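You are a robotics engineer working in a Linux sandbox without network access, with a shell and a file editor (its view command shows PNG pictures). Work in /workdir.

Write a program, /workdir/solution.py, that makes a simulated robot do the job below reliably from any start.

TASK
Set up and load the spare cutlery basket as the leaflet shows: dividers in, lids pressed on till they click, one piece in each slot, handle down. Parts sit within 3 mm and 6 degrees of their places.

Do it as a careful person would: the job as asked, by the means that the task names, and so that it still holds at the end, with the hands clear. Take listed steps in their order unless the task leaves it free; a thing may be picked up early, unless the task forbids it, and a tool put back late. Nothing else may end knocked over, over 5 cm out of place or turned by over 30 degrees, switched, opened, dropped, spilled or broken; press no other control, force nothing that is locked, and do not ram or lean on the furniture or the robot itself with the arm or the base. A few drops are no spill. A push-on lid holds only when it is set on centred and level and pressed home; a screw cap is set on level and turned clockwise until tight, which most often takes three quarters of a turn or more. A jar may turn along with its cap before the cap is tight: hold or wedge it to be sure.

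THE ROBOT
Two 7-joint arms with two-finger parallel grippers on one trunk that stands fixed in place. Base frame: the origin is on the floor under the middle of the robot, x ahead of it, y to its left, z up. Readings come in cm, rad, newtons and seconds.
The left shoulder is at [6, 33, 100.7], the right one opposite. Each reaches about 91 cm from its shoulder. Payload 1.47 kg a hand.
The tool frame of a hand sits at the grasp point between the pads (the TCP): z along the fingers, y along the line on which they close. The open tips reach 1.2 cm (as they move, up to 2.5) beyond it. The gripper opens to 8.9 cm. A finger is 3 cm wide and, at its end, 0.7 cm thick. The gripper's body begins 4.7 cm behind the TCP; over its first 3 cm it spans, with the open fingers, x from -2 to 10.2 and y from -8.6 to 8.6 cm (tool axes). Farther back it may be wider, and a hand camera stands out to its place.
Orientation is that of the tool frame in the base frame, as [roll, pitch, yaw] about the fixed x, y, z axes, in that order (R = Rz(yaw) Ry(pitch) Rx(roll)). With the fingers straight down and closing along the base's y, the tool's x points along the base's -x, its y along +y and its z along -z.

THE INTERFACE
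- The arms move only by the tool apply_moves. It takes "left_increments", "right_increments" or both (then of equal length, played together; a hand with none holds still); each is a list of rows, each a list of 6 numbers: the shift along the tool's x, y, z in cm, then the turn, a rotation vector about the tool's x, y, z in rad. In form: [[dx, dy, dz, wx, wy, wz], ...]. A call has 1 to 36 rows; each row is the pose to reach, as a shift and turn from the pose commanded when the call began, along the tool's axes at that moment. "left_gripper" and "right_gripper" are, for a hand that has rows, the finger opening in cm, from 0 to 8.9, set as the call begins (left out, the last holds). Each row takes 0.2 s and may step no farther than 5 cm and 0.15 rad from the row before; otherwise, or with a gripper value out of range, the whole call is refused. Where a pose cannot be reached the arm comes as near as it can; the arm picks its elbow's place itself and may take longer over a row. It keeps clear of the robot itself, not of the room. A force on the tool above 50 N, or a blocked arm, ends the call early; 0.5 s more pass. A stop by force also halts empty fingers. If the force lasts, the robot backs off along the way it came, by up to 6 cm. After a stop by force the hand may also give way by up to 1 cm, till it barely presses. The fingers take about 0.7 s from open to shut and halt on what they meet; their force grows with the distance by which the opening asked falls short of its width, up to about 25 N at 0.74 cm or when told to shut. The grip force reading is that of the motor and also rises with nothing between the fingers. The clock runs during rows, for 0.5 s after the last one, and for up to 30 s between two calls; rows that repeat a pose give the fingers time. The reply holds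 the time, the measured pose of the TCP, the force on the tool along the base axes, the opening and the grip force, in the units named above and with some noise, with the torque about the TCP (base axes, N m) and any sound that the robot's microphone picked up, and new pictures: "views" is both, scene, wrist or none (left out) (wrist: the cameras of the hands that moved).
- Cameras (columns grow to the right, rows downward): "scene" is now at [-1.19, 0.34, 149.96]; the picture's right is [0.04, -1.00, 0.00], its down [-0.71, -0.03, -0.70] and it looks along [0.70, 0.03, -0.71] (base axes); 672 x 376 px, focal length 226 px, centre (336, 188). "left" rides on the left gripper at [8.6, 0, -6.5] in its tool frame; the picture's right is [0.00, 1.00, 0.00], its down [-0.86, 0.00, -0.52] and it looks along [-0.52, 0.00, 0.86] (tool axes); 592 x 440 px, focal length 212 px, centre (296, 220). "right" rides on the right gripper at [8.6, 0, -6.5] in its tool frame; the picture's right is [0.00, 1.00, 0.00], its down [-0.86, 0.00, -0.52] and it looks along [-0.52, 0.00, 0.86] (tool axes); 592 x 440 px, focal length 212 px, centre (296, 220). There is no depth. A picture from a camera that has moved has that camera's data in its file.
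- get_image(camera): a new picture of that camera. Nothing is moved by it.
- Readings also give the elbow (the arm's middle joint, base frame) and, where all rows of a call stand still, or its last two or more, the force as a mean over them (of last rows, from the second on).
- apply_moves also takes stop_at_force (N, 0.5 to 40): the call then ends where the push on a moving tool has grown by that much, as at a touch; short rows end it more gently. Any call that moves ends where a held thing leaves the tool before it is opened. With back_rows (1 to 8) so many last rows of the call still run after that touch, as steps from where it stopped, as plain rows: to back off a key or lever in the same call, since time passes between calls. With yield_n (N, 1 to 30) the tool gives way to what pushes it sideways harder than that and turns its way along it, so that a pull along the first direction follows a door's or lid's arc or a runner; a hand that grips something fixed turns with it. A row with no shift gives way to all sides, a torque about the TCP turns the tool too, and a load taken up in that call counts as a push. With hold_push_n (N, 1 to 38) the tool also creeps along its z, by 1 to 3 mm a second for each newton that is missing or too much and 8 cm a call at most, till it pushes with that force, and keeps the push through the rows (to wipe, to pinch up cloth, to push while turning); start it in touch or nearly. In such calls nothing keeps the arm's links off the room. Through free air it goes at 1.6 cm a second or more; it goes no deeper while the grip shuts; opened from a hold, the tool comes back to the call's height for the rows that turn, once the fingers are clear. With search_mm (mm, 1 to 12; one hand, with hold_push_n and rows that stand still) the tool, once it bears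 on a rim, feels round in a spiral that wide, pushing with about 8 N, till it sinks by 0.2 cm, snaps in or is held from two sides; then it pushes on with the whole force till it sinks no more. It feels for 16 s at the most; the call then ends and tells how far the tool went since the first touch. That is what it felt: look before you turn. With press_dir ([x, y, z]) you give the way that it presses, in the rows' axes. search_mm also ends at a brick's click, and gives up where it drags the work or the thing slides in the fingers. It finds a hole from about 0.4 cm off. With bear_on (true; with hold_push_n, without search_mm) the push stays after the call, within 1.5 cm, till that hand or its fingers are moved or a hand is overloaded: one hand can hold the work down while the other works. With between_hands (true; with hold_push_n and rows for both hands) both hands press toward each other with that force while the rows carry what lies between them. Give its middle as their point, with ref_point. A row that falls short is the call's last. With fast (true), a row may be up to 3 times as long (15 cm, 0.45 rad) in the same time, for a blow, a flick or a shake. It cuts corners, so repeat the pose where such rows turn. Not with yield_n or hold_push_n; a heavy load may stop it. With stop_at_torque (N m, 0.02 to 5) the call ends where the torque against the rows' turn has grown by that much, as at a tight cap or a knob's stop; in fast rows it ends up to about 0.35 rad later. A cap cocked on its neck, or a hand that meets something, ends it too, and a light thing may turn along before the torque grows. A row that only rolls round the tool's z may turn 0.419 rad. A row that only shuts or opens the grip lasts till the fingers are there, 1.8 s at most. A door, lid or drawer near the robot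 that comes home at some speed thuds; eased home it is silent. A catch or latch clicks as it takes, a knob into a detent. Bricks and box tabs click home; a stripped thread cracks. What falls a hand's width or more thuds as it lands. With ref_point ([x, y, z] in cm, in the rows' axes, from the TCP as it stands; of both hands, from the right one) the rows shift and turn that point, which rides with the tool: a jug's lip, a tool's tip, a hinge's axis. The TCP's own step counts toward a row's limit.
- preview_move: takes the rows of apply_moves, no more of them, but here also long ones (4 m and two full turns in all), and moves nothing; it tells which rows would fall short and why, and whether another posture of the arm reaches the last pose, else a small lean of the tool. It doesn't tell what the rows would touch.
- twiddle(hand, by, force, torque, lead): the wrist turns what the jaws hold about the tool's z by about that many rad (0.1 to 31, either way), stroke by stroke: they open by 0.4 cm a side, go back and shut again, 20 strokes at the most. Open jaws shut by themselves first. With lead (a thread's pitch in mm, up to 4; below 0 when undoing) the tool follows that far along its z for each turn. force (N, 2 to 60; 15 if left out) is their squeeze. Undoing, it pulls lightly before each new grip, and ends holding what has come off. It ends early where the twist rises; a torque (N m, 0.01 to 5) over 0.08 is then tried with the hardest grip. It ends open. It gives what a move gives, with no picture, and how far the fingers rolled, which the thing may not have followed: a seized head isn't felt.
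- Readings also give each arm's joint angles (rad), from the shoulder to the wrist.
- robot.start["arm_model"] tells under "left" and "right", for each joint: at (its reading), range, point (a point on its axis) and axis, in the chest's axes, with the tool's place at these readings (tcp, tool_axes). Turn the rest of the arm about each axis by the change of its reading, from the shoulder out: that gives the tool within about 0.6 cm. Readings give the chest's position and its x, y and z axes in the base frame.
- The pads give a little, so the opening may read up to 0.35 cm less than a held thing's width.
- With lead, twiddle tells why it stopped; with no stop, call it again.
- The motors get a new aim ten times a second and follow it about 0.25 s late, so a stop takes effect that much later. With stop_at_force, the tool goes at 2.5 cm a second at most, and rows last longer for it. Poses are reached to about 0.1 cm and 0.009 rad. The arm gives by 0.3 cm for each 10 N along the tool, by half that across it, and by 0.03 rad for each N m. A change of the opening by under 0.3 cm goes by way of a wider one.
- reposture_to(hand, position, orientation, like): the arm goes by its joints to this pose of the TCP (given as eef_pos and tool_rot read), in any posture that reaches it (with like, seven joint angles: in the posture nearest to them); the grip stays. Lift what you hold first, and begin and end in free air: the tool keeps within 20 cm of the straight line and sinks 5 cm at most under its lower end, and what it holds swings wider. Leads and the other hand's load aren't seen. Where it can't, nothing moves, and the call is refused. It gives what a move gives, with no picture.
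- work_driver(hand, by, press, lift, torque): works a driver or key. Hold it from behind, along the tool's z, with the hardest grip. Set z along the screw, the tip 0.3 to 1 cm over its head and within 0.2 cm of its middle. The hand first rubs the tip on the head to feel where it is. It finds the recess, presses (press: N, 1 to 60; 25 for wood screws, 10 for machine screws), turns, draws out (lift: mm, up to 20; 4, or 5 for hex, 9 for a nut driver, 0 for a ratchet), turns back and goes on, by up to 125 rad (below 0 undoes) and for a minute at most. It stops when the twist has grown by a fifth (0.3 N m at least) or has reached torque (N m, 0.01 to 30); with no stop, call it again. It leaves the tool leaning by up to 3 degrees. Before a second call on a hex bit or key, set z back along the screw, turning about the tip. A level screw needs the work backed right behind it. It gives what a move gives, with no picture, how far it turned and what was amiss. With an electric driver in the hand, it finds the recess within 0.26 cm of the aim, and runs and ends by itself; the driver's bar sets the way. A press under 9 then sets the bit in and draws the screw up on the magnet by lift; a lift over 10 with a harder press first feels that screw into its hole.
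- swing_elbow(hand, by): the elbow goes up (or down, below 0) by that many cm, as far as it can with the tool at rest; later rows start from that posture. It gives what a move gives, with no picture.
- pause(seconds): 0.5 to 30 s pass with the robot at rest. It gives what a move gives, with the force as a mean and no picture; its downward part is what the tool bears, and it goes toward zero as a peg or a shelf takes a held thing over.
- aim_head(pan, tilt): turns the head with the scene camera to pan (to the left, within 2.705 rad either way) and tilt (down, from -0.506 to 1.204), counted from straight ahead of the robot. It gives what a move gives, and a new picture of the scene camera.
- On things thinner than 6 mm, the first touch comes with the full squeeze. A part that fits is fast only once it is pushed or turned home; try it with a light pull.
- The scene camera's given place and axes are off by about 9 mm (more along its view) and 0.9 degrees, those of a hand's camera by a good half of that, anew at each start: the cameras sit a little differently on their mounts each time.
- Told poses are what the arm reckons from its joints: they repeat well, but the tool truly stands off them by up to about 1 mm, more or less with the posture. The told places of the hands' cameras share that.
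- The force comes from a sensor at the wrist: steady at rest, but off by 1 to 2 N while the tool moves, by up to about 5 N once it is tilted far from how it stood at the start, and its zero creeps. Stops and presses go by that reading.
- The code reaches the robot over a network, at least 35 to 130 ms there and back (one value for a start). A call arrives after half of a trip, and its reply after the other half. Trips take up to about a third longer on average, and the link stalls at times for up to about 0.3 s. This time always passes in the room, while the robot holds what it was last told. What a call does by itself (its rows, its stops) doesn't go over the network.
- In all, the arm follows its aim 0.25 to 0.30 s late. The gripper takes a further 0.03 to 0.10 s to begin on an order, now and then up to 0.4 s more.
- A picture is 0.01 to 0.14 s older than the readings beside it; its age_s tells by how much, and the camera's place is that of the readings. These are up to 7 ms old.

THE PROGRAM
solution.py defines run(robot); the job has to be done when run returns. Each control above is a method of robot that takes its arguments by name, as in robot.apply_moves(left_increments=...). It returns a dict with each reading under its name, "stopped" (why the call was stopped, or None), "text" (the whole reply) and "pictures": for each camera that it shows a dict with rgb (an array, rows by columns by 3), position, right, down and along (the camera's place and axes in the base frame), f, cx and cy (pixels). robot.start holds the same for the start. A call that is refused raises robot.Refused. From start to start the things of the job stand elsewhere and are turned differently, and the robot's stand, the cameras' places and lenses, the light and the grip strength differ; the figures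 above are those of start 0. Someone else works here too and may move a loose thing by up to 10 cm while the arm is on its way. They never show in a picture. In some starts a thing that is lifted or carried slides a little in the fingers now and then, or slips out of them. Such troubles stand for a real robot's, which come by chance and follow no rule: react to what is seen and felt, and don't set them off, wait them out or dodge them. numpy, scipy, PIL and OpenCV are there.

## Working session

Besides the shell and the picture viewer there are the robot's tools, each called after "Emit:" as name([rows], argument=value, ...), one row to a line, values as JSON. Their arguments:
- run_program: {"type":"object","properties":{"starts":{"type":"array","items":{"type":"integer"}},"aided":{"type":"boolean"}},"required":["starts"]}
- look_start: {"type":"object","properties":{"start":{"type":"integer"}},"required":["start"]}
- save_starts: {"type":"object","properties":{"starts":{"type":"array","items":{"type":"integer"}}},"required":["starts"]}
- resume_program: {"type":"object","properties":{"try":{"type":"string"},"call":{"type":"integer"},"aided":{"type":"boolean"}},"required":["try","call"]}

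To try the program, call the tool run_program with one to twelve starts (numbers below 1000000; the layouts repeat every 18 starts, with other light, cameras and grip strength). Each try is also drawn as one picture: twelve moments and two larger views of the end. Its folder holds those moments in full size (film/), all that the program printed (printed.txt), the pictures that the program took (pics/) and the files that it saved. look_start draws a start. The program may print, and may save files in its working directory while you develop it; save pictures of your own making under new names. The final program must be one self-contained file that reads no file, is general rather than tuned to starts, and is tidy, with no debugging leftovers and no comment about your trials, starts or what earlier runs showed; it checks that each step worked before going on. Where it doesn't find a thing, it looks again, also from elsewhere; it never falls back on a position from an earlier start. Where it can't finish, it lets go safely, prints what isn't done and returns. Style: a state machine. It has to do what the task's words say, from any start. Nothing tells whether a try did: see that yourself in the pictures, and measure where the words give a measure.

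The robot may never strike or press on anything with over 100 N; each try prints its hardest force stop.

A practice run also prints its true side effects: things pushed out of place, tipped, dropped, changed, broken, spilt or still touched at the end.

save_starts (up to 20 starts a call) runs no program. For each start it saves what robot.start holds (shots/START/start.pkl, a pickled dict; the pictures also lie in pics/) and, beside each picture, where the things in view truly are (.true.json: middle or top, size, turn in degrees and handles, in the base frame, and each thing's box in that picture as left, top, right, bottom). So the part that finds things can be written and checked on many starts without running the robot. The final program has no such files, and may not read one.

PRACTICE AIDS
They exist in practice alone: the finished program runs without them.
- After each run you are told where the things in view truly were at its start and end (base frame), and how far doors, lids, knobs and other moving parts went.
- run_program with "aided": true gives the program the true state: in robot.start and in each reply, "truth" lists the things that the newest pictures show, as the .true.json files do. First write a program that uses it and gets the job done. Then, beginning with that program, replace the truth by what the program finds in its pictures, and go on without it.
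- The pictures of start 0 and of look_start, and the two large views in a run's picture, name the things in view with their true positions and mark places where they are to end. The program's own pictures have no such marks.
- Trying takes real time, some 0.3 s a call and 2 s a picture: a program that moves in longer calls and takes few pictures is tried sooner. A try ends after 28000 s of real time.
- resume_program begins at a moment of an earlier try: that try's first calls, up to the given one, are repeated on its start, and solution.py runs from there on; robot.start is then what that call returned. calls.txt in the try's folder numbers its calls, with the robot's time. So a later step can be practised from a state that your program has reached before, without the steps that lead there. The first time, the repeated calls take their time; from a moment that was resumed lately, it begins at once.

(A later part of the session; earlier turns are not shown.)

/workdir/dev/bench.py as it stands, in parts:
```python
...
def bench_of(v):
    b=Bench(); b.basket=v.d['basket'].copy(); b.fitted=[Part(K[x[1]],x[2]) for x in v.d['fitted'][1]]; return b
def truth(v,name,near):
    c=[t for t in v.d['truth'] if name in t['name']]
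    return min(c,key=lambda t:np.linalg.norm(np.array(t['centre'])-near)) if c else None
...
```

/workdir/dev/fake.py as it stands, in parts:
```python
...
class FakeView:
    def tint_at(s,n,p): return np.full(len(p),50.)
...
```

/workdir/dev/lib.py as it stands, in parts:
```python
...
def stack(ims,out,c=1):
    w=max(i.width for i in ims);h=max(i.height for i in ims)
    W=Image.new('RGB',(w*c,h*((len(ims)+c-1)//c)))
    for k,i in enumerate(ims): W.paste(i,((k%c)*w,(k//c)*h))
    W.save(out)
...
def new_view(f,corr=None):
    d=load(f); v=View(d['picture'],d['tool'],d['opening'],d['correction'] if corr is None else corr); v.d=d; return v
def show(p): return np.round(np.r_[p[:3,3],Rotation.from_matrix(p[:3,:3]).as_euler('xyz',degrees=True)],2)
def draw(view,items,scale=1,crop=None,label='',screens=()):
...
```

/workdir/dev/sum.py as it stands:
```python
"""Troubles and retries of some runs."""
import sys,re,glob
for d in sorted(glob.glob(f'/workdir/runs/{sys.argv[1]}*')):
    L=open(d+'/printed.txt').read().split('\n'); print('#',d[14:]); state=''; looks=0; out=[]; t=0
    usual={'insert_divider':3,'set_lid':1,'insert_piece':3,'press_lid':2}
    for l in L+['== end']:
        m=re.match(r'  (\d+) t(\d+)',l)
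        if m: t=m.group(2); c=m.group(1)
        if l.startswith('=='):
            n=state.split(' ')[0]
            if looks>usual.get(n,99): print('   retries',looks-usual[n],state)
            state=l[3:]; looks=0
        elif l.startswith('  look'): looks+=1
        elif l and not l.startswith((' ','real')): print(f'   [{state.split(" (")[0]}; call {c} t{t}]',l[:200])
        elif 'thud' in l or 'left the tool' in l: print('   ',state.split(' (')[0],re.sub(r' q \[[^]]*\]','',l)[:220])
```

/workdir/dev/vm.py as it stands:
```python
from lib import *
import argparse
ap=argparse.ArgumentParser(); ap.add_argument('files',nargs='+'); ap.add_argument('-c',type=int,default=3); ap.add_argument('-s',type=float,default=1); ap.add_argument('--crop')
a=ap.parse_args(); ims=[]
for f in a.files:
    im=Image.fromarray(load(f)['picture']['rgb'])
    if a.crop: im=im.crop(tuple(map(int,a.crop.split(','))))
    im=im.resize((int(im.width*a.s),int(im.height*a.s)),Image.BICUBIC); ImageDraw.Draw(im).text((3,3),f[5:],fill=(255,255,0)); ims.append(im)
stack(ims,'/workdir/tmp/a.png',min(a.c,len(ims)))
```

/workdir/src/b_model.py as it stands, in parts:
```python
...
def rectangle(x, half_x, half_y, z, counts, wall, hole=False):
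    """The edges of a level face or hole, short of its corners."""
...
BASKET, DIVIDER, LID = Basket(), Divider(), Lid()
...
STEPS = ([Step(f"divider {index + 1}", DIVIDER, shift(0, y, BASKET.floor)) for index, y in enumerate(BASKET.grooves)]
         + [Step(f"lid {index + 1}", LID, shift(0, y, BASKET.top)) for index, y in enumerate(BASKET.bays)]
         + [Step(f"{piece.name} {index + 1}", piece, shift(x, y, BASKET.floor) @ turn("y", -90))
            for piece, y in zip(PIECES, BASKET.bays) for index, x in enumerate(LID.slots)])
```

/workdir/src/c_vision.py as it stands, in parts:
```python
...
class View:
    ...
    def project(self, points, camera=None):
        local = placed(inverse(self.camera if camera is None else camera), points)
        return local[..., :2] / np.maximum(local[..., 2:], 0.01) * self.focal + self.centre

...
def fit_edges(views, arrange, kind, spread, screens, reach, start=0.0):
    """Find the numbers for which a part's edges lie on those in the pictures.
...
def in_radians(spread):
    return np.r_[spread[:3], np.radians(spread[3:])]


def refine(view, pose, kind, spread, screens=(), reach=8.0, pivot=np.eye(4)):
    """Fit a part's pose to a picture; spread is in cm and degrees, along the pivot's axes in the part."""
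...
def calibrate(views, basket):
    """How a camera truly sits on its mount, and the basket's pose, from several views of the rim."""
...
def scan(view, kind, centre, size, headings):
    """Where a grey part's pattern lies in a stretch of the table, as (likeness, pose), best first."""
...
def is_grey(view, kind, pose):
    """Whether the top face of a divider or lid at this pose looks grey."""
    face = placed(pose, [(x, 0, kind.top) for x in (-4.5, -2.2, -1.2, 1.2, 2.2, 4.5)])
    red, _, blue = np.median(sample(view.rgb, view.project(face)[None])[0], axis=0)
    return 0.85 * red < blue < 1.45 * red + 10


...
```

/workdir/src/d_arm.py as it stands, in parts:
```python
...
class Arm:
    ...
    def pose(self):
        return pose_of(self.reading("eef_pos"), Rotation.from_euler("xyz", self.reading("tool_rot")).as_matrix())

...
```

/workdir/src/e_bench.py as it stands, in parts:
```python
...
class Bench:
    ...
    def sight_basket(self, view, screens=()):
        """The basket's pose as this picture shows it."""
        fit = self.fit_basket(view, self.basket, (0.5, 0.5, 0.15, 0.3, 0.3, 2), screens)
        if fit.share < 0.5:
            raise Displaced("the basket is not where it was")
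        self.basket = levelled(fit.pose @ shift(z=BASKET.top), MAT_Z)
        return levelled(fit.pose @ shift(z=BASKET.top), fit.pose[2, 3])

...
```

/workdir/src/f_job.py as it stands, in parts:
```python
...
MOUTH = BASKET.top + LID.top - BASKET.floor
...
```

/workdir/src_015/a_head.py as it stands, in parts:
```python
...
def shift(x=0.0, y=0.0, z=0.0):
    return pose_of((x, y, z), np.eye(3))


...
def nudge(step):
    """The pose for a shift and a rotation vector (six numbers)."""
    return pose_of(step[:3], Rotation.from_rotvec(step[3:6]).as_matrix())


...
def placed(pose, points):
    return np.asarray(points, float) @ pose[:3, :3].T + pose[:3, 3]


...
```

```bash
cd /workdir; python3 dev/sum.py 016 | cut -c1-200
```

```text
# 016_start25
   retries 1 set_lid lid 4 (call 156, cpu 40, real 476)
   [finish ; call 559 t1086] The basket is set up and loaded.
# 016_start26
   [pick divider 1; call 34 t83] divider 1: the divider is not where it was
    pick lid 3   152 t290 r app 5 [45.7, -40.25, 84.4] F [-0.2, -0.1, -0.2] w 0.0 stopped in row 5 (right hand): the held thing left the tool; the commanded pose is now the measured one
   [pick lid 3; call 152 t290] lid 3: the part slipped out of the fingers
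   [press_lid lid 3; call 165 t316] lid 3: the lid is not home
   [press_lid lid 3; call 179 t339] lid 3: the lid is not home
   [press_lid lid 3; call 188 t354] lid 3: the lid is not seen over its pegs
   [press_lid lid 3; call 202 t376] lid 3: the lid is not home
   [press_lid lid 3; call 211 t390] lid 3: the lid is not seen over its pegs
   [press_lid lid 3; call 225 t413] lid 3: the lid is not home
   [finish lid 3; call 225 t413] Not done: lid 3, lid 4, dinner fork 1, dinner fork 2, dinner fork 3, soup spoon 1, soup spoon 2, soup spoon 3, cake fork 1, cake fork 2, cake fork 3, coffee spoon 1, c
# 016_start27
   [finish ; call 564 t1102] The basket is set up and loaded.
# 016_start28
   retries 2 set_lid lid 2 (call 107, cpu 30, real 355)
    press_lid lid 3   151 t274 l app 4 [62.71, -15.03, 86.67] F [0.3, -0.1, 0.5] w 2.59 stopped in row 3 (left hand): the held thing left the tool; the commanded pose is now the measured one
   [press_lid lid 3; call 151 t274] lid 3: the left arm was stopped: stopped in row 3 (left hand): the held thing left the tool; the commanded pose is now the measured one
   retries 1 insert_piece dinner fork 3 (call 276, cpu 66, real 757)
   [insert_piece cake fork 3; call 490 t912] cake fork 3: the piece is not seen in its slot
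   [finish ; call 602 t1112] The basket is set up and loaded.
# 016_start29
   [finish ; call 609 t1169] The basket is set up and loaded.
# 016_start30
   retries 1 set_lid lid 2 (call 112, cpu 32, real 373)
   retries 1 insert_piece cake fork 1 (call 382, cpu 96, real 1068)
   retries 1 insert_piece cake fork 2 (call 418, cpu 103, real 1139)
   [finish ; call 564 t1130] The basket is set up and loaded.
# 016_start31
   [calibrate divider 1; call 21 t52] divider 1: the left camera's pictures of the basket do not agree
   [calibrate divider 1; call 35 t88] divider 1: the left camera's pictures of the basket do not agree
   [calibrate divider 1; call 49 t124] divider 1: the left camera's pictures of the basket do not agree
   [calibrate divider 1; call 63 t160] divider 1: the left camera's pictures of the basket do not agree
   [calibrate divider 1; call 77 t196] divider 1: the left camera's pictures of the basket do not agree
   [calibrate divider 1; call 91 t231] divider 1: the left camera's pictures of the basket do not agree
   [calibrate divider 1; call 105 t268] divider 1: the left camera's pictures of the basket do not agree
   [finish divider 1; call 105 t268] Not done: divider 1, divider 2, divider 3, lid 1, lid 2, lid 3, lid 4, dinner fork 1, dinner fork 2, dinner fork 3, soup spoon 1, soup spoon 2, soup spoon 3, cake 
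# 016_start35
   [pick divider 3; call 72 t147] divider 3: the part slipped out of the fingers
   [pick cake fork 1; call 427 t836] cake fork 1: the cake fork is not where it was
   [hand_over coffee spoon 1; call 577 t1127] coffee spoon 1: the fingers did not get hold of the coffee spoon
    hand_over coffee spoon 3   658 t1276 r app 9 [71.3, -35.9, 84.04] F [1.1, -1.8, -1.2] w 0.0 stopped in row 1 (right hand): the held thing left the tool; the commanded pose is now the measured one
   [hand_over coffee spoon 3; call 658 t1276] coffee spoon 3: the part slipped out of the fingers
    hand_over coffee spoon 3   686 t1333 r app 9 [63.67, -35.82, 99.48] F [0.5, -1.1, 1.5] w 0.0 heard: thud stopped in row 9 (right hand): the held thing left the tool; the commanded pose is now the 
   [hand_over coffee spoon 3; call 686 t1333] coffee spoon 3: the part slipped out of the fingers
   [finish ; call 735 t1429] The basket is set up and loaded.
```

```bash
cd /workdir; ls runs/016_start35/v007* runs/016_start35/v008* runs/016_start26/v003* runs/016_start26/v015* runs/016_start26/v016*; awk '/== pick divider 3/,/== pick lid 1/' runs/016_start35/printed.txt | cut -c1-170 | head -40;  awk '/== pick divider 1/,/== recover/' runs/016_start26/printed.txt | cut -c1-170 | head -20
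```

```text
runs/016_start26/v0030_search_r.pkl
runs/016_start26/v0032_search_r.pkl
runs/016_start26/v0035_pick_r.pkl
runs/016_start26/v0157_find_basket_r.pkl
runs/016_start26/v0159_inspect_r.pkl
runs/016_start26/v0161_press_lid_r.pkl
runs/016_start26/v0166_press_lid_r.pkl
runs/016_start35/v0078_find_basket_l.pkl
runs/016_start35/v0084_inspect_r.pkl
== pick divider 3 (call 64, cpu 25, real 238)
  65 t132 r app 1 [34.9, -44.26, 105.35] F [0.1, -0.7, -0.8] w 2.4 q [-0.3, -0.7, -0.1, 2.4, 0.2, 1.3, -1.2]
  66 t135 l rep  [34.93, 44.29, 105.27] F [-0.2, 1.0, -0.1] w 2.4 q [-0.4, -0.7, -0.1, 2.4, 0.2, 1.3, -1.2]
  67 t139 r rep  [60.75, -0.68, 90.97] F [0.5, -1.2, -0.7] w 2.4 q [0.7, 0.4, -0.1, 1.9, -0.4, 0.5, 0.9]
  look v0068_pick_r.pkl
     T basket divider [63.0, -0.7, 78.4] -90.0 0 [74.8, 82.1]
     fit divider share 1.00 moved [ 0.23  0.06 -0.02] [-0.   -0.03 -0.05] at [63.07 -0.61 74.76] [-0.   -0.03 -0.3 ]
  69 t141 r app 4 [60.89, -0.54, 84.92] F [0.3, -1.0, -0.7] w 2.4 q [0.7, 0.5, -0.2, 1.9, -0.5, 0.4, 1.0]
  70 t144 r app 9 [60.93, -0.6, 81.95] F [0.4, -0.8, -0.8] w 2.4 q [0.7, 0.6, -0.2, 1.9, -0.5, 0.3, 1.1]
  71 t145 r app 1 [60.93, -0.6, 81.96] F [0.4, -1.4, -0.5] w 0.4 q [0.7, 0.6, -0.2, 1.9, -0.5, 0.3, 1.1]
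  72 t147 r app 6 [60.86, -0.54, 87.96] F [0.6, -0.9, -0.9] w 0.0 q [0.7, 0.4, -0.2, 1.9, -0.5, 0.5, 1.0]
divider 3: the part slipped out of the fingers
== recover divider 3 (call 72, cpu 26, real 260)
  73 t148 r app 1 [60.86, -0.53, 87.93] F [0.5, -1.2, -0.8] w 1.2 q [0.7, 0.4, -0.2, 1.9, -0.5, 0.5, 1.0]
  74 t150 r app 5 [60.86, -0.56, 94.62] F [0.3, -0.9, -0.4] w 1.2 q [0.7, 0.3, -0.1, 1.8, -0.4, 0.6, 0.9]
== find_basket divider 3 (call 74, cpu 26, real 263)
  75 t151 l app 1 [34.92, 44.29, 105.26] F [-0.1, 0.7, 0.0] w 0.0 q [-0.4, -0.7, -0.1, 2.4, 0.2, 1.3, -1.2]
  76 t154 r rep  [34.89, -44.27, 105.34] F [-0.1, -0.4, -0.5] w 1.2 q [-0.4, -0.7, -0.1, 2.4, 0.2, 1.3, -1.2]
  77 t158 l rep  [61.06, 2.64, 104.77] F [0.0, 0.8, -1.0] w 0.0 q [0.6, 0.2, -0.1, 1.8, -0.4, 0.8, 0.8]
  look v0078_find_basket_l.pkl
     fit Assembly share 0.89 moved [ 0.23 -0.03 -0.12] [-0.12  0.04 -0.42] at [79.05  2.64 74.68] [-0.12  0.04 -0.42]
     fit Assembly share 0.55 moved [-0.2   0.05 -0.11] [-0.12  0.05 -0.29] at [79.04 -0.35 74.69] [ -0.12   0.05 179.71]
     fit Assembly share 0.89 moved [-0.02 -0.03 -0.12] [-0.13  0.03 -0.11] at [79.05  2.64 74.68] [-0.13  0.03 -0.43]
== inspect divider 3 (call 78, cpu 29, real 277)
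  79 t161 r app 1 [34.93, -44.27, 105.34] F [0.0, -0.3, -0.6] w 0.0 q [-0.4, -0.7, -0.1, 2.4, 0.2, 1.3, -1.2]
  80 t164 l rep  [34.87, 44.29, 105.28] F [-0.1, 0.7, -0.4] w 0.0 q [-0.4, -0.7, -0.1, 2.4, 0.2, 1.3, -1.2]
  81 t167 r rep  [43.09, -30.55, 100.61] F [0.1, -1.3, -1.5] w 0.0 q [-0.0, -0.8, -0.0, 2.8, 0.6, 0.6, -1.1]
  82 t170 r rep  [51.23, -16.86, 95.75] F [0.5, -1.5, -1.5] w 0.0 q [-0.2, -0.2, 0.7, 2.4, 2.6, 0.1, -2.4]
  83 t172 r rep  [59.4, -3.12, 91.06] F [1.0, -1.7, -1.1] w 0.0 q [0.7, 0.5, 0.1, 1.9, 1.4, -0.7, -0.9]
  look v0084_inspect_r.pkl
     T basket divider [61.0, -0.7, 78.4] -90.0 0 [74.8, 82.1]
     fit Assembly share 0.92 moved [0.19 0.12 0.03] [0.09 0.04 0.18] at [79.25  2.79 74.83] [ 0.09  0.04 -0.24]
     fit divider share 0.95 moved [ 0.    0.28 -0.05] [-0.    1.37  2.24] at [79.06 -2.95 75.17] [0.03 1.37 2.  ]
== choose lid 1 (call 84, cpu 30, real 295)
     plan left [59.08 41.74 74.96  0.19 -0.98 42.01] (0, 0, False)
== pick lid 1 (call 84, cpu 31, real 295)
== pick divider 1 (call 32, cpu 21, real 144)
  33 t80 r app 1 [39.34, -50.6, 96.76] F [-0.6, -0.3, 0.1] w 2.41 q [-0.5, -0.6, -0.1, 2.8, 0.4, 0.6, -0.9]
  34 t83 r rep  [47.2, -9.99, 91.12] F [-0.5, -0.5, 0.2] w 2.41 q [0.5, -0.1, 0.1, 2.3, -0.2, 0.6, 0.7]
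  look v0035_pick_r.pkl
     T basket divider [48.0, -10.3, 78.4] -90.0 0 [74.8, 82.1]
     T basket divider [48.0, -15.5, 78.4] -90.0 0 [74.8, 82.1]
     T basket divider [48.0, -20.7, 78.4] -90.0 0 [74.8, 82.1]
     fit divider share 1.00 moved [-0.11 -0.17 -0.  ] [ 0.   -0.   -0.08] at [ 47.9  -15.46  74.8 ] [ 0.   -0.   -0.08]
divider 1: the divider is not where it was
== recover divider 1 (call 35, cpu 22, real 156)
== pick divider 1 (call 49, cpu 39, real 215)
  50 t121 r app 1 [34.96, -44.27, 105.27] F [-0.1, 0.1, -0.3] w 2.41 q [-0.4, -0.7, -0.1, 2.4, 0.2, 1.3, -1.2]
  51 t124 l rep  [34.91, 44.28, 105.31] F [0.2, 0.5, -0.5] w 0.0 q [-0.4, -0.7, -0.1, 2.4, 0.2, 1.3, -1.2]
  52 t128 r rep  [47.43, -10.29, 91.15] F [-0.1, -0.1, -0.3] w 2.41 q [0.5, -0.1, 0.1, 2.3, -0.2, 0.6, 0.7]
  look v0053_pick_r.pkl
     T basket divider [48.0, -10.3, 78.4] -90.0 0 [74.8, 82.1]
     T basket divider [48.0, -15.5, 78.4] -90.0 0 [74.8, 82.1]
     T basket divider [48.0, -20.7, 78.4] -90.0 0 [74.8, 82.1]
     fit divider share 1.00 moved [-0.11 -0.05 -0.  ] [ 0.   -0.   -0.02] at [ 47.92 -15.46  74.8 ] [ 0.   -0.   -0.02]
     fit divider share 0.92 moved [-0.07  0.04 -0.02] [-0.   -0.08  0.1 ] at [ 47.95 -10.27  74.76] [-0.   -0.08 -0.04]
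```

```bash
cd /workdir; export OMP_NUM_THREADS=1; python3 dev/vm.py runs/016_start35/v0078* runs/016_start35/v0084* runs/016_start26/v0035* runs/016_start26/v0157* runs/016_start26/v0159* runs/016_start28/v0491* -c 3
```

```text
(no output)
```

View /workdir/tmp/a.png

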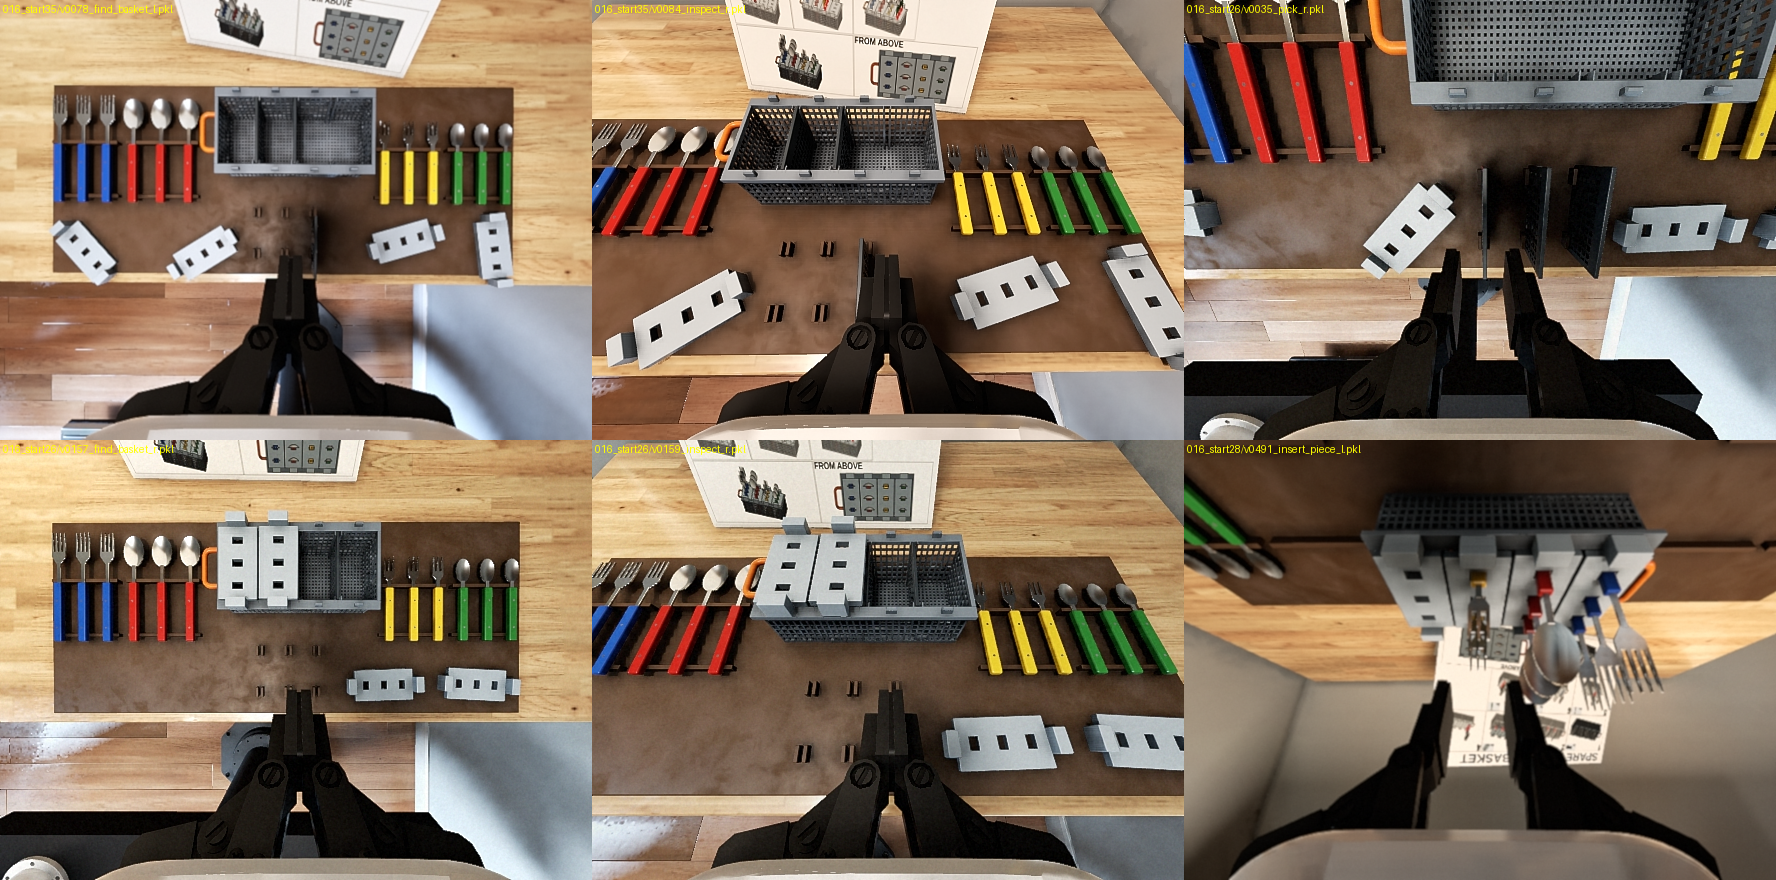

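```bash
cd /workdir; export OMP_NUM_THREADS=1; grep -n "calibration" runs/016_start*/printed.txt | cut -c6-150 | head -24; cat > tmp/c1.py <<'EOF'
import sys; sys.path.insert(0,'/workdir/dev')
from bench import *
fs=sorted(glob.glob('/workdir/runs/016_start31/v*calibrate_l*'))[:4]
V=[new_view(f,np.eye(4)) for f in fs]
c,fit=calibrate(V,V[0].d['basket']); print(show(c),show(fit.pose),fit.share, truth(V[0],'basket',fit.pose[:3,3]))
ims=[]
for f in fs:
    v=new_view(f,c); ims.append(draw(v,[(fit.pose,BASKET)],2,(100,20,500,330),f[20:]))
v=new_view('/workdir/runs/016_start28/v0491*'); b=bench_of(v); g=b.sight_basket(v)@STEPS[15].place
face = [(MOUTH + x, y, .45) for x in (0.5, 0.75, 1.0) for y in (-0.3, 0, 0.3)]
print(v.project(placed(g,face)).round(), v.tint_at('yellow',placed(g,face)))
im=Image.fromarray(v.d['picture']['rgb']).crop((250,100,350,180)).resize((800,640),Image.BICUBIC); dr=ImageDraw.Draw(im)
for u,w in (v.project(placed(g,face))+.5-(250,100))*8: dr.rectangle([u-1,w-1,u+1,w+1],fill=(255,0,255))
ims.append(im)
v=new_view('/workdir/runs/016_start26/v0035*'); p=shift(47.92,-10.25,74.8)
print([ (round(l,2),show(q)[:2]) for l,q in scan(v,DIVIDER,(48,-10),(9,9),range(0,180,3))[:5]], is_grey(v,DIVIDER,p), refine(v,p,DIVIDER,(1, 1, 0.05, 0.1, 0.3, 3),(),4).share)
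ims.append(draw(v,[(p,DIVIDER)],4,(200,140,400,300)))
stack(ims,'/workdir/tmp/a.png',3)
EOF
python3 tmp/c1.py; grep -A2 "== choose divider 1" runs/016_start26/printed.txt | head -3
```

```text
016_start25/printed.txt:18:     calibration [ 0.2  -0.1   0.91  0.11  0.24  0.01] basket [69.15 -7.32 74.8  -0.   -0.   -0.03] share 0.75 4
016_start25/printed.txt:29:     calibration [ 0.05  0.55 -1.11 -0.15 -0.33  0.42] basket [68.9  -7.41 74.79 -0.    0.   -0.35] share 0.83 4
016_start26/printed.txt:19:     calibration [-0.08  0.01  0.13 -0.21 -0.19  0.24] basket [ 64.12 -17.35  74.8    0.     0.    -0.22] share 0.83 4
016_start26/printed.txt:32:     calibration [ 0.02  0.09 -0.37  0.01  0.42 -0.02] basket [ 63.98 -17.21  74.79  -0.     0.     0.06] share 0.87 4
016_start27/printed.txt:16:     calibration [ 0.65  0.24 -0.47  0.16 -0.22 -0.41] basket [74.17 -2.28 74.79 -0.    0.   -0.19] share 0.84 4
016_start27/printed.txt:27:     calibration [-0.18 -0.21 -0.04  0.49  0.05  0.18] basket [74.18 -2.43 74.78 -0.    0.    0.02] share 0.89 4
016_start28/printed.txt:19:     calibration [ 0.25 -0.06  0.15  0.42 -0.6   0.6 ] basket [ 64.15 -12.4   74.79   0.     0.    -0.44] share 0.79 4
016_start28/printed.txt:30:     calibration [-0.07  0.63 -0.06  0.45  0.25 -0.42] basket [ 64.14 -12.57  74.78   0.     0.    -0.05] share 0.77 4
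016_start29/printed.txt:19:     calibration [ 0.42 -0.39  0.81 -0.33 -0.44  0.65] basket [ 64.12 -12.34  74.81   0.     0.    -0.11] share 0.86 4
016_start29/printed.txt:30:     calibration [-0.74  0.04  1.22 -0.4   0.42 -0.76] basket [ 64.19 -12.35  74.79  -0.     0.     0.19] share 0.92 4
016_start30/printed.txt:18:     calibration [ 0.65 -0.04  0.26  0.46  0.13  0.16] basket [64.24 -2.43 74.8   0.   -0.   -0.25] share 0.83 4
016_start30/printed.txt:29:     calibration [ 0.17 -0.17 -0.17  0.08  0.03 -0.17] basket [64.04 -2.28 74.79 -0.    0.   -0.13] share 0.79 4
016_start31/printed.txt:18:     calibration [-0.07 -0.07 -0.07  0.25  0.37 -0.14] basket [59.19 -2.36 74.8  -0.    0.   -0.12] share 0.81 4
016_start31/printed.txt:29:     calibration [ 0.2  -0.36 -0.23 -0.3  -0.09  0.6 ] basket [59.05 -2.66 74.82 -0.   -0.   -0.65] share 0.41 4
016_start31/printed.txt:52:     calibration [ 0.27 -0.37 -0.22 -0.36 -0.21  0.61] basket [59.05 -2.66 74.82 -0.   -0.   -0.69] share 0.32 4
016_start31/printed.txt:75:     calibration [ 0.26 -0.35 -0.24 -0.29 -0.18  0.61] basket [59.04 -2.65 74.82 -0.   -0.   -0.69] share 0.36 4
016_start31/printed.txt:98:     calibration [ 0.16 -0.36 -0.25 -0.35 -0.01  0.67] basket [59.07 -2.65 74.82 -0.   -0.   -0.7 ] share 0.32 4
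016_start31/printed.txt:121:     calibration [ 0.15 -0.33 -0.25 -0.25  0.02  0.57] basket [59.05 -2.64 74.82 -0.   -0.   -0.61] share 0.31 4
016_start31/printed.txt:144:     calibration [ 0.19 -0.36 -0.23 -0.3  -0.09  0.66] basket [59.06 -2.65 74.82 -0.   -0.   -0.7 ] share 0.42 4
016_start31/printed.txt:167:     calibration [ 0.19 -0.34 -0.24 -0.28 -0.1   0.63] basket [59.04 -2.67 74.82 -0.   -0.   -0.67] share 0.36 4
016_start35/printed.txt:18:     calibration [ 0.06 -0.36 -0.22 -0.01  0.03  0.07] basket [79.27  2.75 74.81  0.   -0.   -0.2 ] share 0.78 4
016_start35/printed.txt:30:     calibration [ 0.25 -0.23 -0.34  0.2  -0.05 -0.28] basket [79.    2.62 74.79  0.    0.   -0.28] share 0.76 4
[ 0.2  -0.36 -0.23 -0.3  -0.09  0.6 ] [59.05 -2.66 74.82 -0.   -0.   -0.65] 0.4074074074074074 {'name': 'basket divider', 'centre': [43.0, -0.5, 78.4], 'size': [0.4, 10.2, 7.3], 'yaw': -90.0, 'tilt': 0, 'foot_top_z': [74.8, 82.1]}
[[291. 135.]
 [294. 135.]
 [298. 135.]
 [291. 137.]
 [294. 137.]
 [298. 137.]
 [291. 139.]
 [294. 139.]
 [298. 139.]] [ 4.554  5.199  5.828  6.763  7.2    8.164  9.111  9.729 10.883]
[(np.float64(0.81), array([ 48. , -15.4])), (np.float64(0.71), array([ 48. , -10.3])), (np.float64(0.54), array([45.6 , -3.85])), (np.float64(0.53), array([47.85, -1.9 ])), (np.float64(0.48), array([41.25, -9.85]))] True 0.859375
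== choose divider 1 (call 32, cpu 21, real 144)
     plan right [ 47.86 -10.04  74.79  -0.     0.04  -0.1 ] (0, 0, False)
== pick divider 1 (call 32, cpu 21, real 144)
```

View /workdir/tmp/a.png

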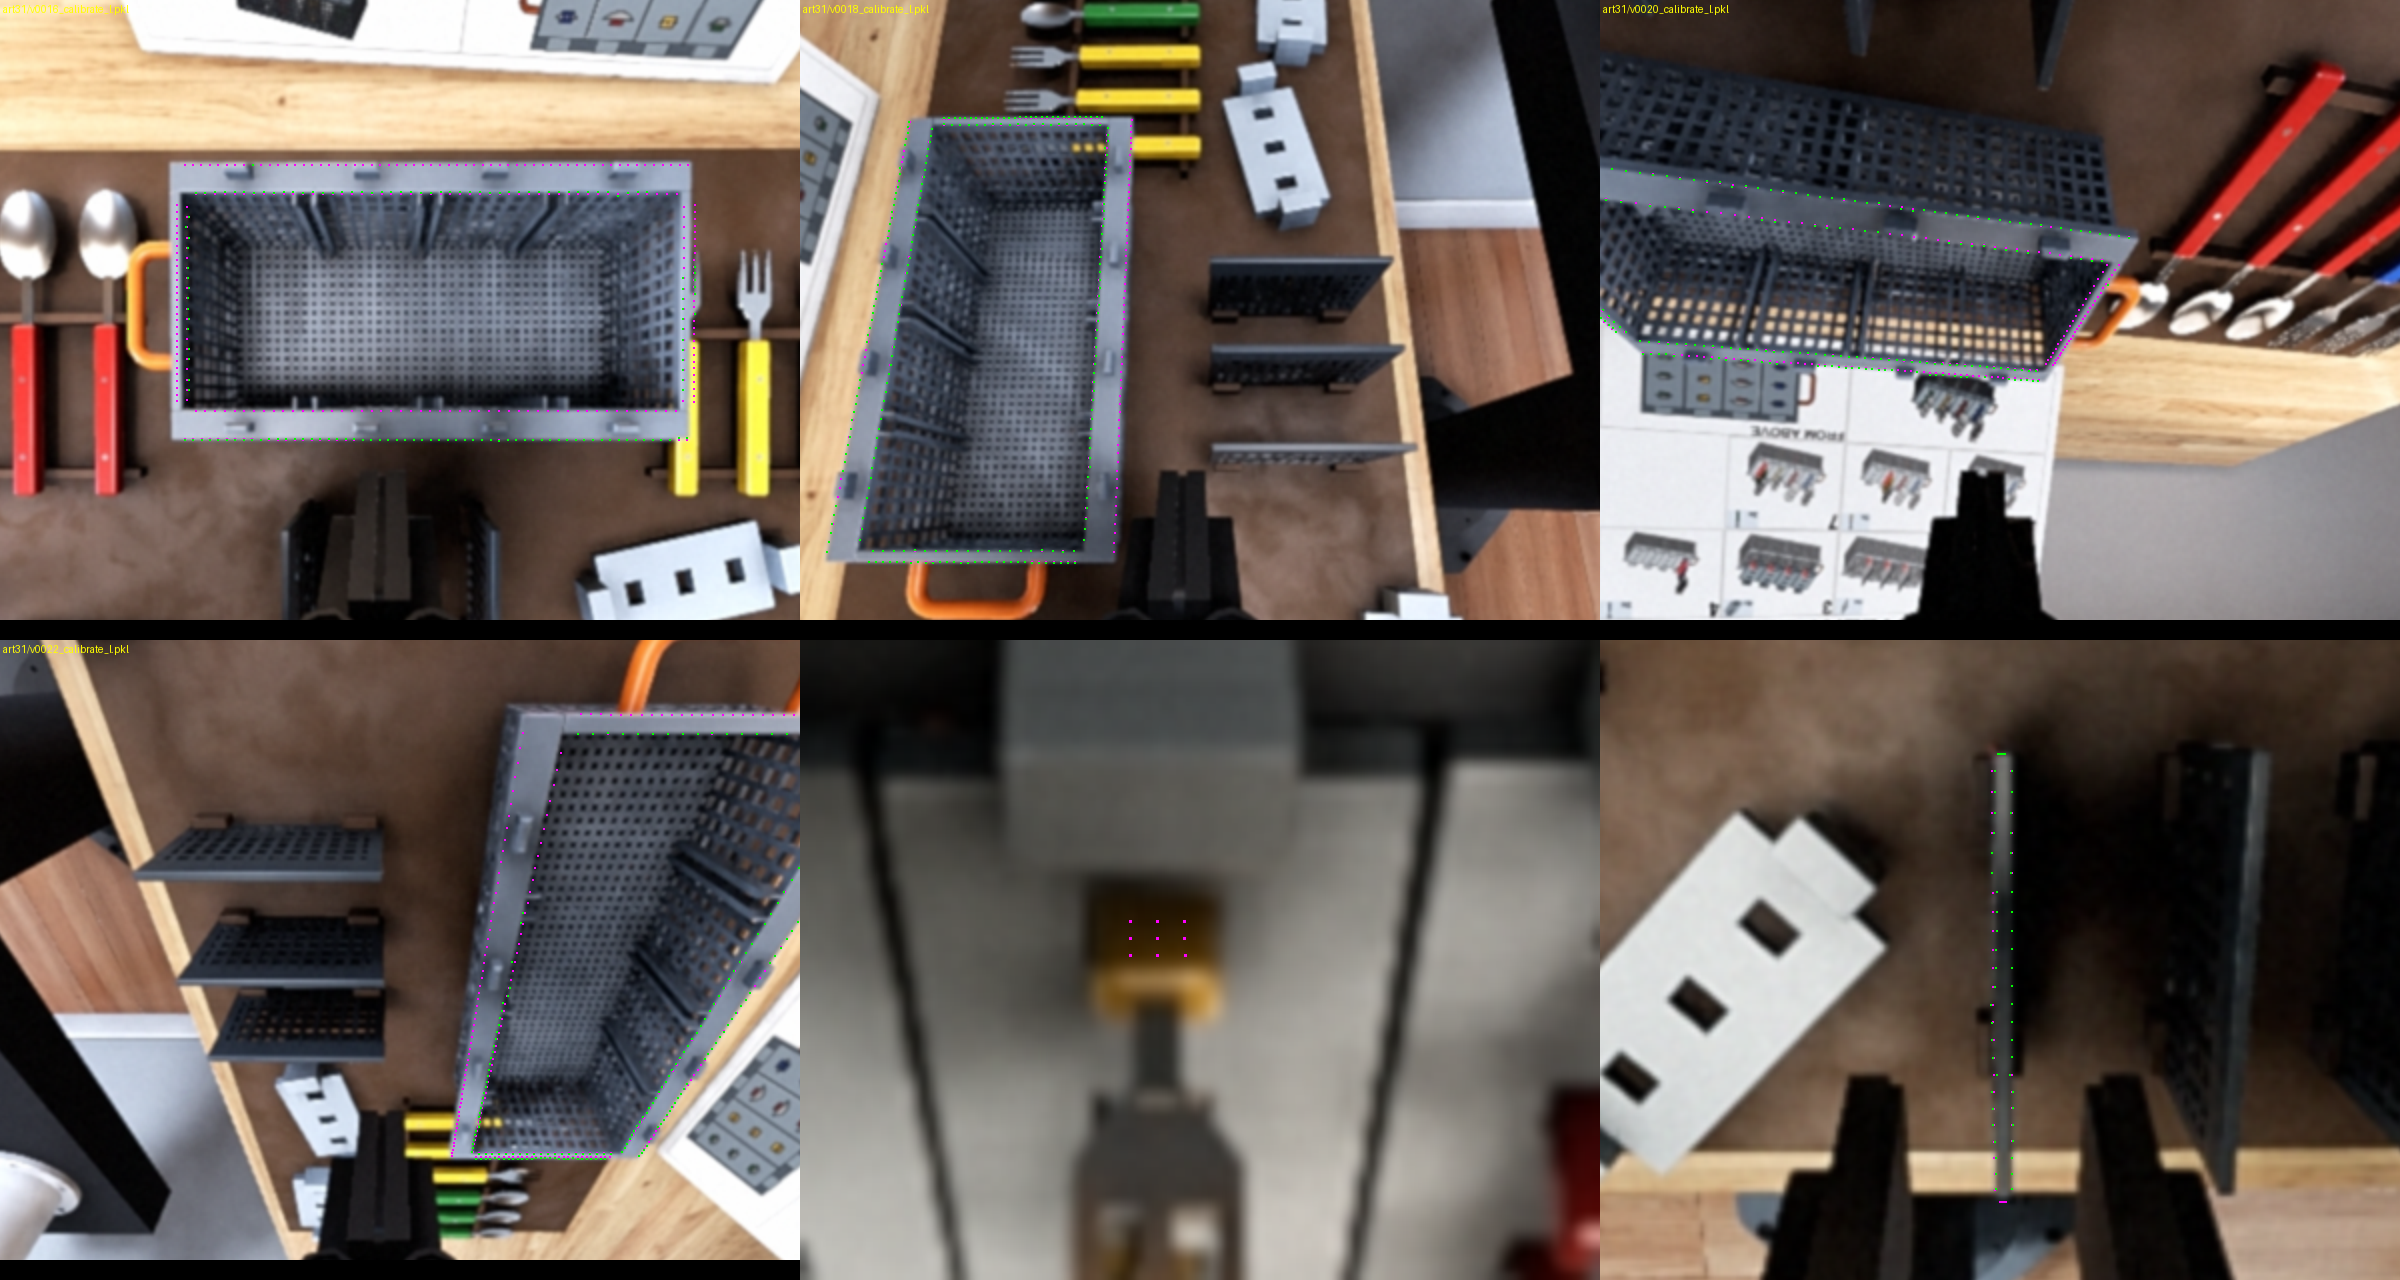

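```bash
cd /workdir; export OMP_NUM_THREADS=1; cat > tmp/c2.py <<'EOF'
import sys; sys.path.insert(0,'/workdir/dev')
from bench import *
fs=sorted(glob.glob('/workdir/runs/016_start31/v*calibrate_l*'))[:4]
V=[new_view(f,np.eye(4)) for f in fs]; basket=V[0].d['basket']; print(show(basket))
for v in V:
    fit=refine(v,basket,BASKET,(1,1,1,2,2,2),(),14,shift(z=7.9)); print(show(fit.pose@shift(z=7.9)),fit.share, v.focal)
def arrange(view, numbers): return view.told @ nudge(numbers), basket @ nudge(numbers[6:])
spread = np.r_[in_radians((0.7, 0.7, 1.2, 1, 1, 1)), in_radians((0.7, 0.7, 0.02, 0.01, 0.01, 1))]
for order in ((0,1,2,3),(1,0,3,2),(3,1,0,2)):
    numbers=np.zeros(12)
    for c in range(1,5):
        numbers,sh=fit_edges([V[i] for i in order[:c]],arrange,BASKET,spread,(),18. if c==1 else 10.,numbers); print(order[:c],numbers[:3],np.degrees(numbers[3:6]),numbers[6:8],np.round(sh,2))
numbers=np.zeros(12)
for c in range(3):
    numbers,sh=fit_edges(V,arrange,BASKET,spread,(),18.,numbers); print('all',numbers[:3],np.degrees(numbers[3:6]),numbers[6:8],np.round(sh,2))
EOF
python3 tmp/c2.py
```

```text
[59.19 -2.36 74.8   0.    0.   -0.12]
[58.84 -2.2  82.64  0.06 -0.99  0.05] 0.9962962962962963 211.5
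[59.23 -2.37 82.46 -0.33  0.14 -0.13] 0.9959514170040485 211.5
[58.95 -2.75 83.08 -0.15 -0.93  0.02] 0.7467105263157895 211.5
[58.74 -2.88 82.77  0.47  0.26 -0.04] 0.9907407407407407 211.5
(0,) [ 0.064 -0.289 -0.111] [-0.674  0.075  0.082] [-0.289  0.063] [1.]
(0, 1) [ 0.434 -0.18  -0.119] [-0.272 -0.448  0.11 ] [-0.244 -0.059] [0.93 1.  ]
(0, 1, 2) [ 0.166 -0.524 -0.156] [-0.855 -0.111  1.072] [-0.16  -0.045] [0.99 0.71 0.78]
(0, 1, 2, 3) [ 0.2   -0.357 -0.227] [-0.304 -0.095  0.599] [-0.135 -0.301] [0.41 1.   0.73 0.86]
(1,) [ 0.044 -0.084 -0.246] [-0.292 -0.139  0.06 ] [0.044 0.062] [1.]
(1, 0) [ 0.434 -0.179 -0.119] [-0.271 -0.448  0.11 ] [-0.244 -0.059] [1.   0.93]
(1, 0, 3) [ 0.212 -0.338 -0.262] [-0.308  0.034 -0.183] [-0.158 -0.155] [0.99 0.42 0.99]
(1, 0, 3, 2) [ 0.201 -0.357 -0.226] [-0.304 -0.095  0.598] [-0.135 -0.301] [1.   0.41 0.86 0.73]
(3,) [ 0.189 -0.351 -0.091] [-0.373  0.154  0.015] [-0.188 -0.286] [0.99]
(3, 1) [ 0.261 -0.387 -0.198] [-0.348 -0.085  0.071] [-0.194 -0.224] [0.99 1.  ]
(3, 1, 0) [ 0.213 -0.338 -0.262] [-0.309  0.032 -0.183] [-0.158 -0.155] [0.99 0.99 0.42]
(3, 1, 0, 2) [ 0.2   -0.357 -0.227] [-0.304 -0.094  0.597] [-0.135 -0.3  ] [0.86 1.   0.41 0.73]
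all [ 0.201 -0.357 -0.227] [-0.304 -0.096  0.599] [-0.135 -0.301] [0.41 1.   0.74 0.86]
all [ 0.2   -0.357 -0.227] [-0.304 -0.094  0.597] [-0.135 -0.3  ] [0.41 1.   0.73 0.86]
all [ 0.2   -0.357 -0.226] [-0.304 -0.094  0.596] [-0.135 -0.3  ] [0.41 1.   0.72 0.87]
```

```bash
cd /workdir; export OMP_NUM_THREADS=1; f=runs/016_start35/printed.txt; grep -B7 "cake fork is not where" $f | cut -c1-150; grep -B14 "did not get hold" $f | cut -c1-130; grep "loose coffee" $f | tail -7 | cut -c1-80; python3 dev/vm.py runs/016_start35/v0428* runs/016_start35/v057[3-6]*over_l* $(ls runs/016_start35/v06[6-9]*pick* runs/016_start35/v07*pick*) -c 3 -s 0.8
```

```text
  425 t830 r app 3 [71.74, 5.86, 104.56] F [0.7, -1.7, -1.3] w 2.8 q [0.5, 0.7, 0.1, 1.1, -0.6, 0.9, -2.2]
  426 t834 r rep  [71.43, -13.75, 92.15] F [0.8, -1.2, -0.8] w 2.8 q [0.4, 0.5, -0.1, 1.7, -0.2, 0.5, 0.5]
  427 t836 r app 4 [71.4, -13.69, 87.13] F [0.7, -1.4, -0.8] w 2.8 q [0.4, 0.6, -0.1, 1.8, -0.2, 0.4, 0.5]
  look v0428_pick_r.pkl
     T cake fork [76.1, -13.8, 76.2] -90.0 90 [75.8, 76.7]
     T cake fork [76.1, -18.2, 76.2] -90.0 90 [75.8, 76.7]
     T cake fork [76.1, -22.6, 76.2] -90.0 90 [75.8, 76.7]
cake fork 1: the cake fork is not where it was
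     fit Head share 0.96 moved [0.01 0.21 0.02] [0.01 0.14 0.09] at [62.81  0.67 82.15] [  0.25  -2.78 -90.3 ]
  572 t1122 l app 2 [62.62, -1.87, 84.75] F [-0.1, -15.4, 5.9] w 1.4 q [0.3, 0.7, 0.2, 1.6, 0.4, 0.8, -1.4]
  look v0573_hand_over_l.pkl
     T coffee spoon [62.6, -6.6, 82.0] 180.0 92 [81.2, 82.7]
     HELD coffee spoon truth - model [-0.16 -0.11 -0.17] truth 180.0 92 model [  0.09  -0.49 -90.37]
  look v0574_hand_over_r.pkl
     T coffee spoon [62.6, -6.6, 82.0] 180.0 92 [81.2, 82.7]
     HELD coffee spoon truth - model [-0.16 -0.11 -0.17] truth 180.0 92 model [  0.09  -0.49 -90.37]
     match moved [0. 0. 0.] [ 0.  2. -0.]
     fit coffee spoon share 0.90 moved [ 0.01 -0.24 -0.03] [-0.02 -0.12 -0.03] at [62.51 -6.46 82.  ] [  0.08   1.39 -90.4 ]
     fit Head share 0.95 moved [-0.01  0.23  0.05] [ 0.01 -0.85  0.09] at [62.79  0.93 82.18] [  0.09   0.54 -90.31]
  575 t1124 r app 2 [62.69, -15.22, 84.9] F [-0.4, -0.4, -1.5] w 3.73 q [-0.1, 0.6, 0.2, 1.8, 0.9, 1.0, -2.2]
  576 t1126 r app 8 [62.72, -12.55, 82.65] F [0.2, -0.6, -1.3] w 3.73 q [-0.1, 0.6, 0.2, 1.8, 1.0, 0.9, -2.2]
  577 t1127 r app 1 [62.75, -12.52, 82.67] F [-0.8, -0.3, -1.6] w 0.0 q [-0.1, 0.6, 0.2, 1.8, 1.0, 0.9, -2.2]
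coffee spoon 1: the fingers did not get hold of the coffee spoon
     loose coffee spoon [ 68.71 -31.43  76.2   -0.     0.    -0.12]
     loose coffee spoon [ 68.7  -35.91  76.19  -0.01   0.    -0.02]
     loose coffee spoon [ 68.69 -27.04  76.2    0.01   0.     0.08]
     loose coffee spoon [ 68.7  -31.46  76.2   -0.01  -0.     0.02]
     loose coffee spoon [ 68.7  -35.91  76.19  -0.01   0.    -0.1 ]
     loose coffee spoon [ 68.82 -35.96  76.19  -0.01   0.     0.59]
     loose coffee spoon [ 68.43 -36.58  76.19  -0.01   0.     5.62]
```

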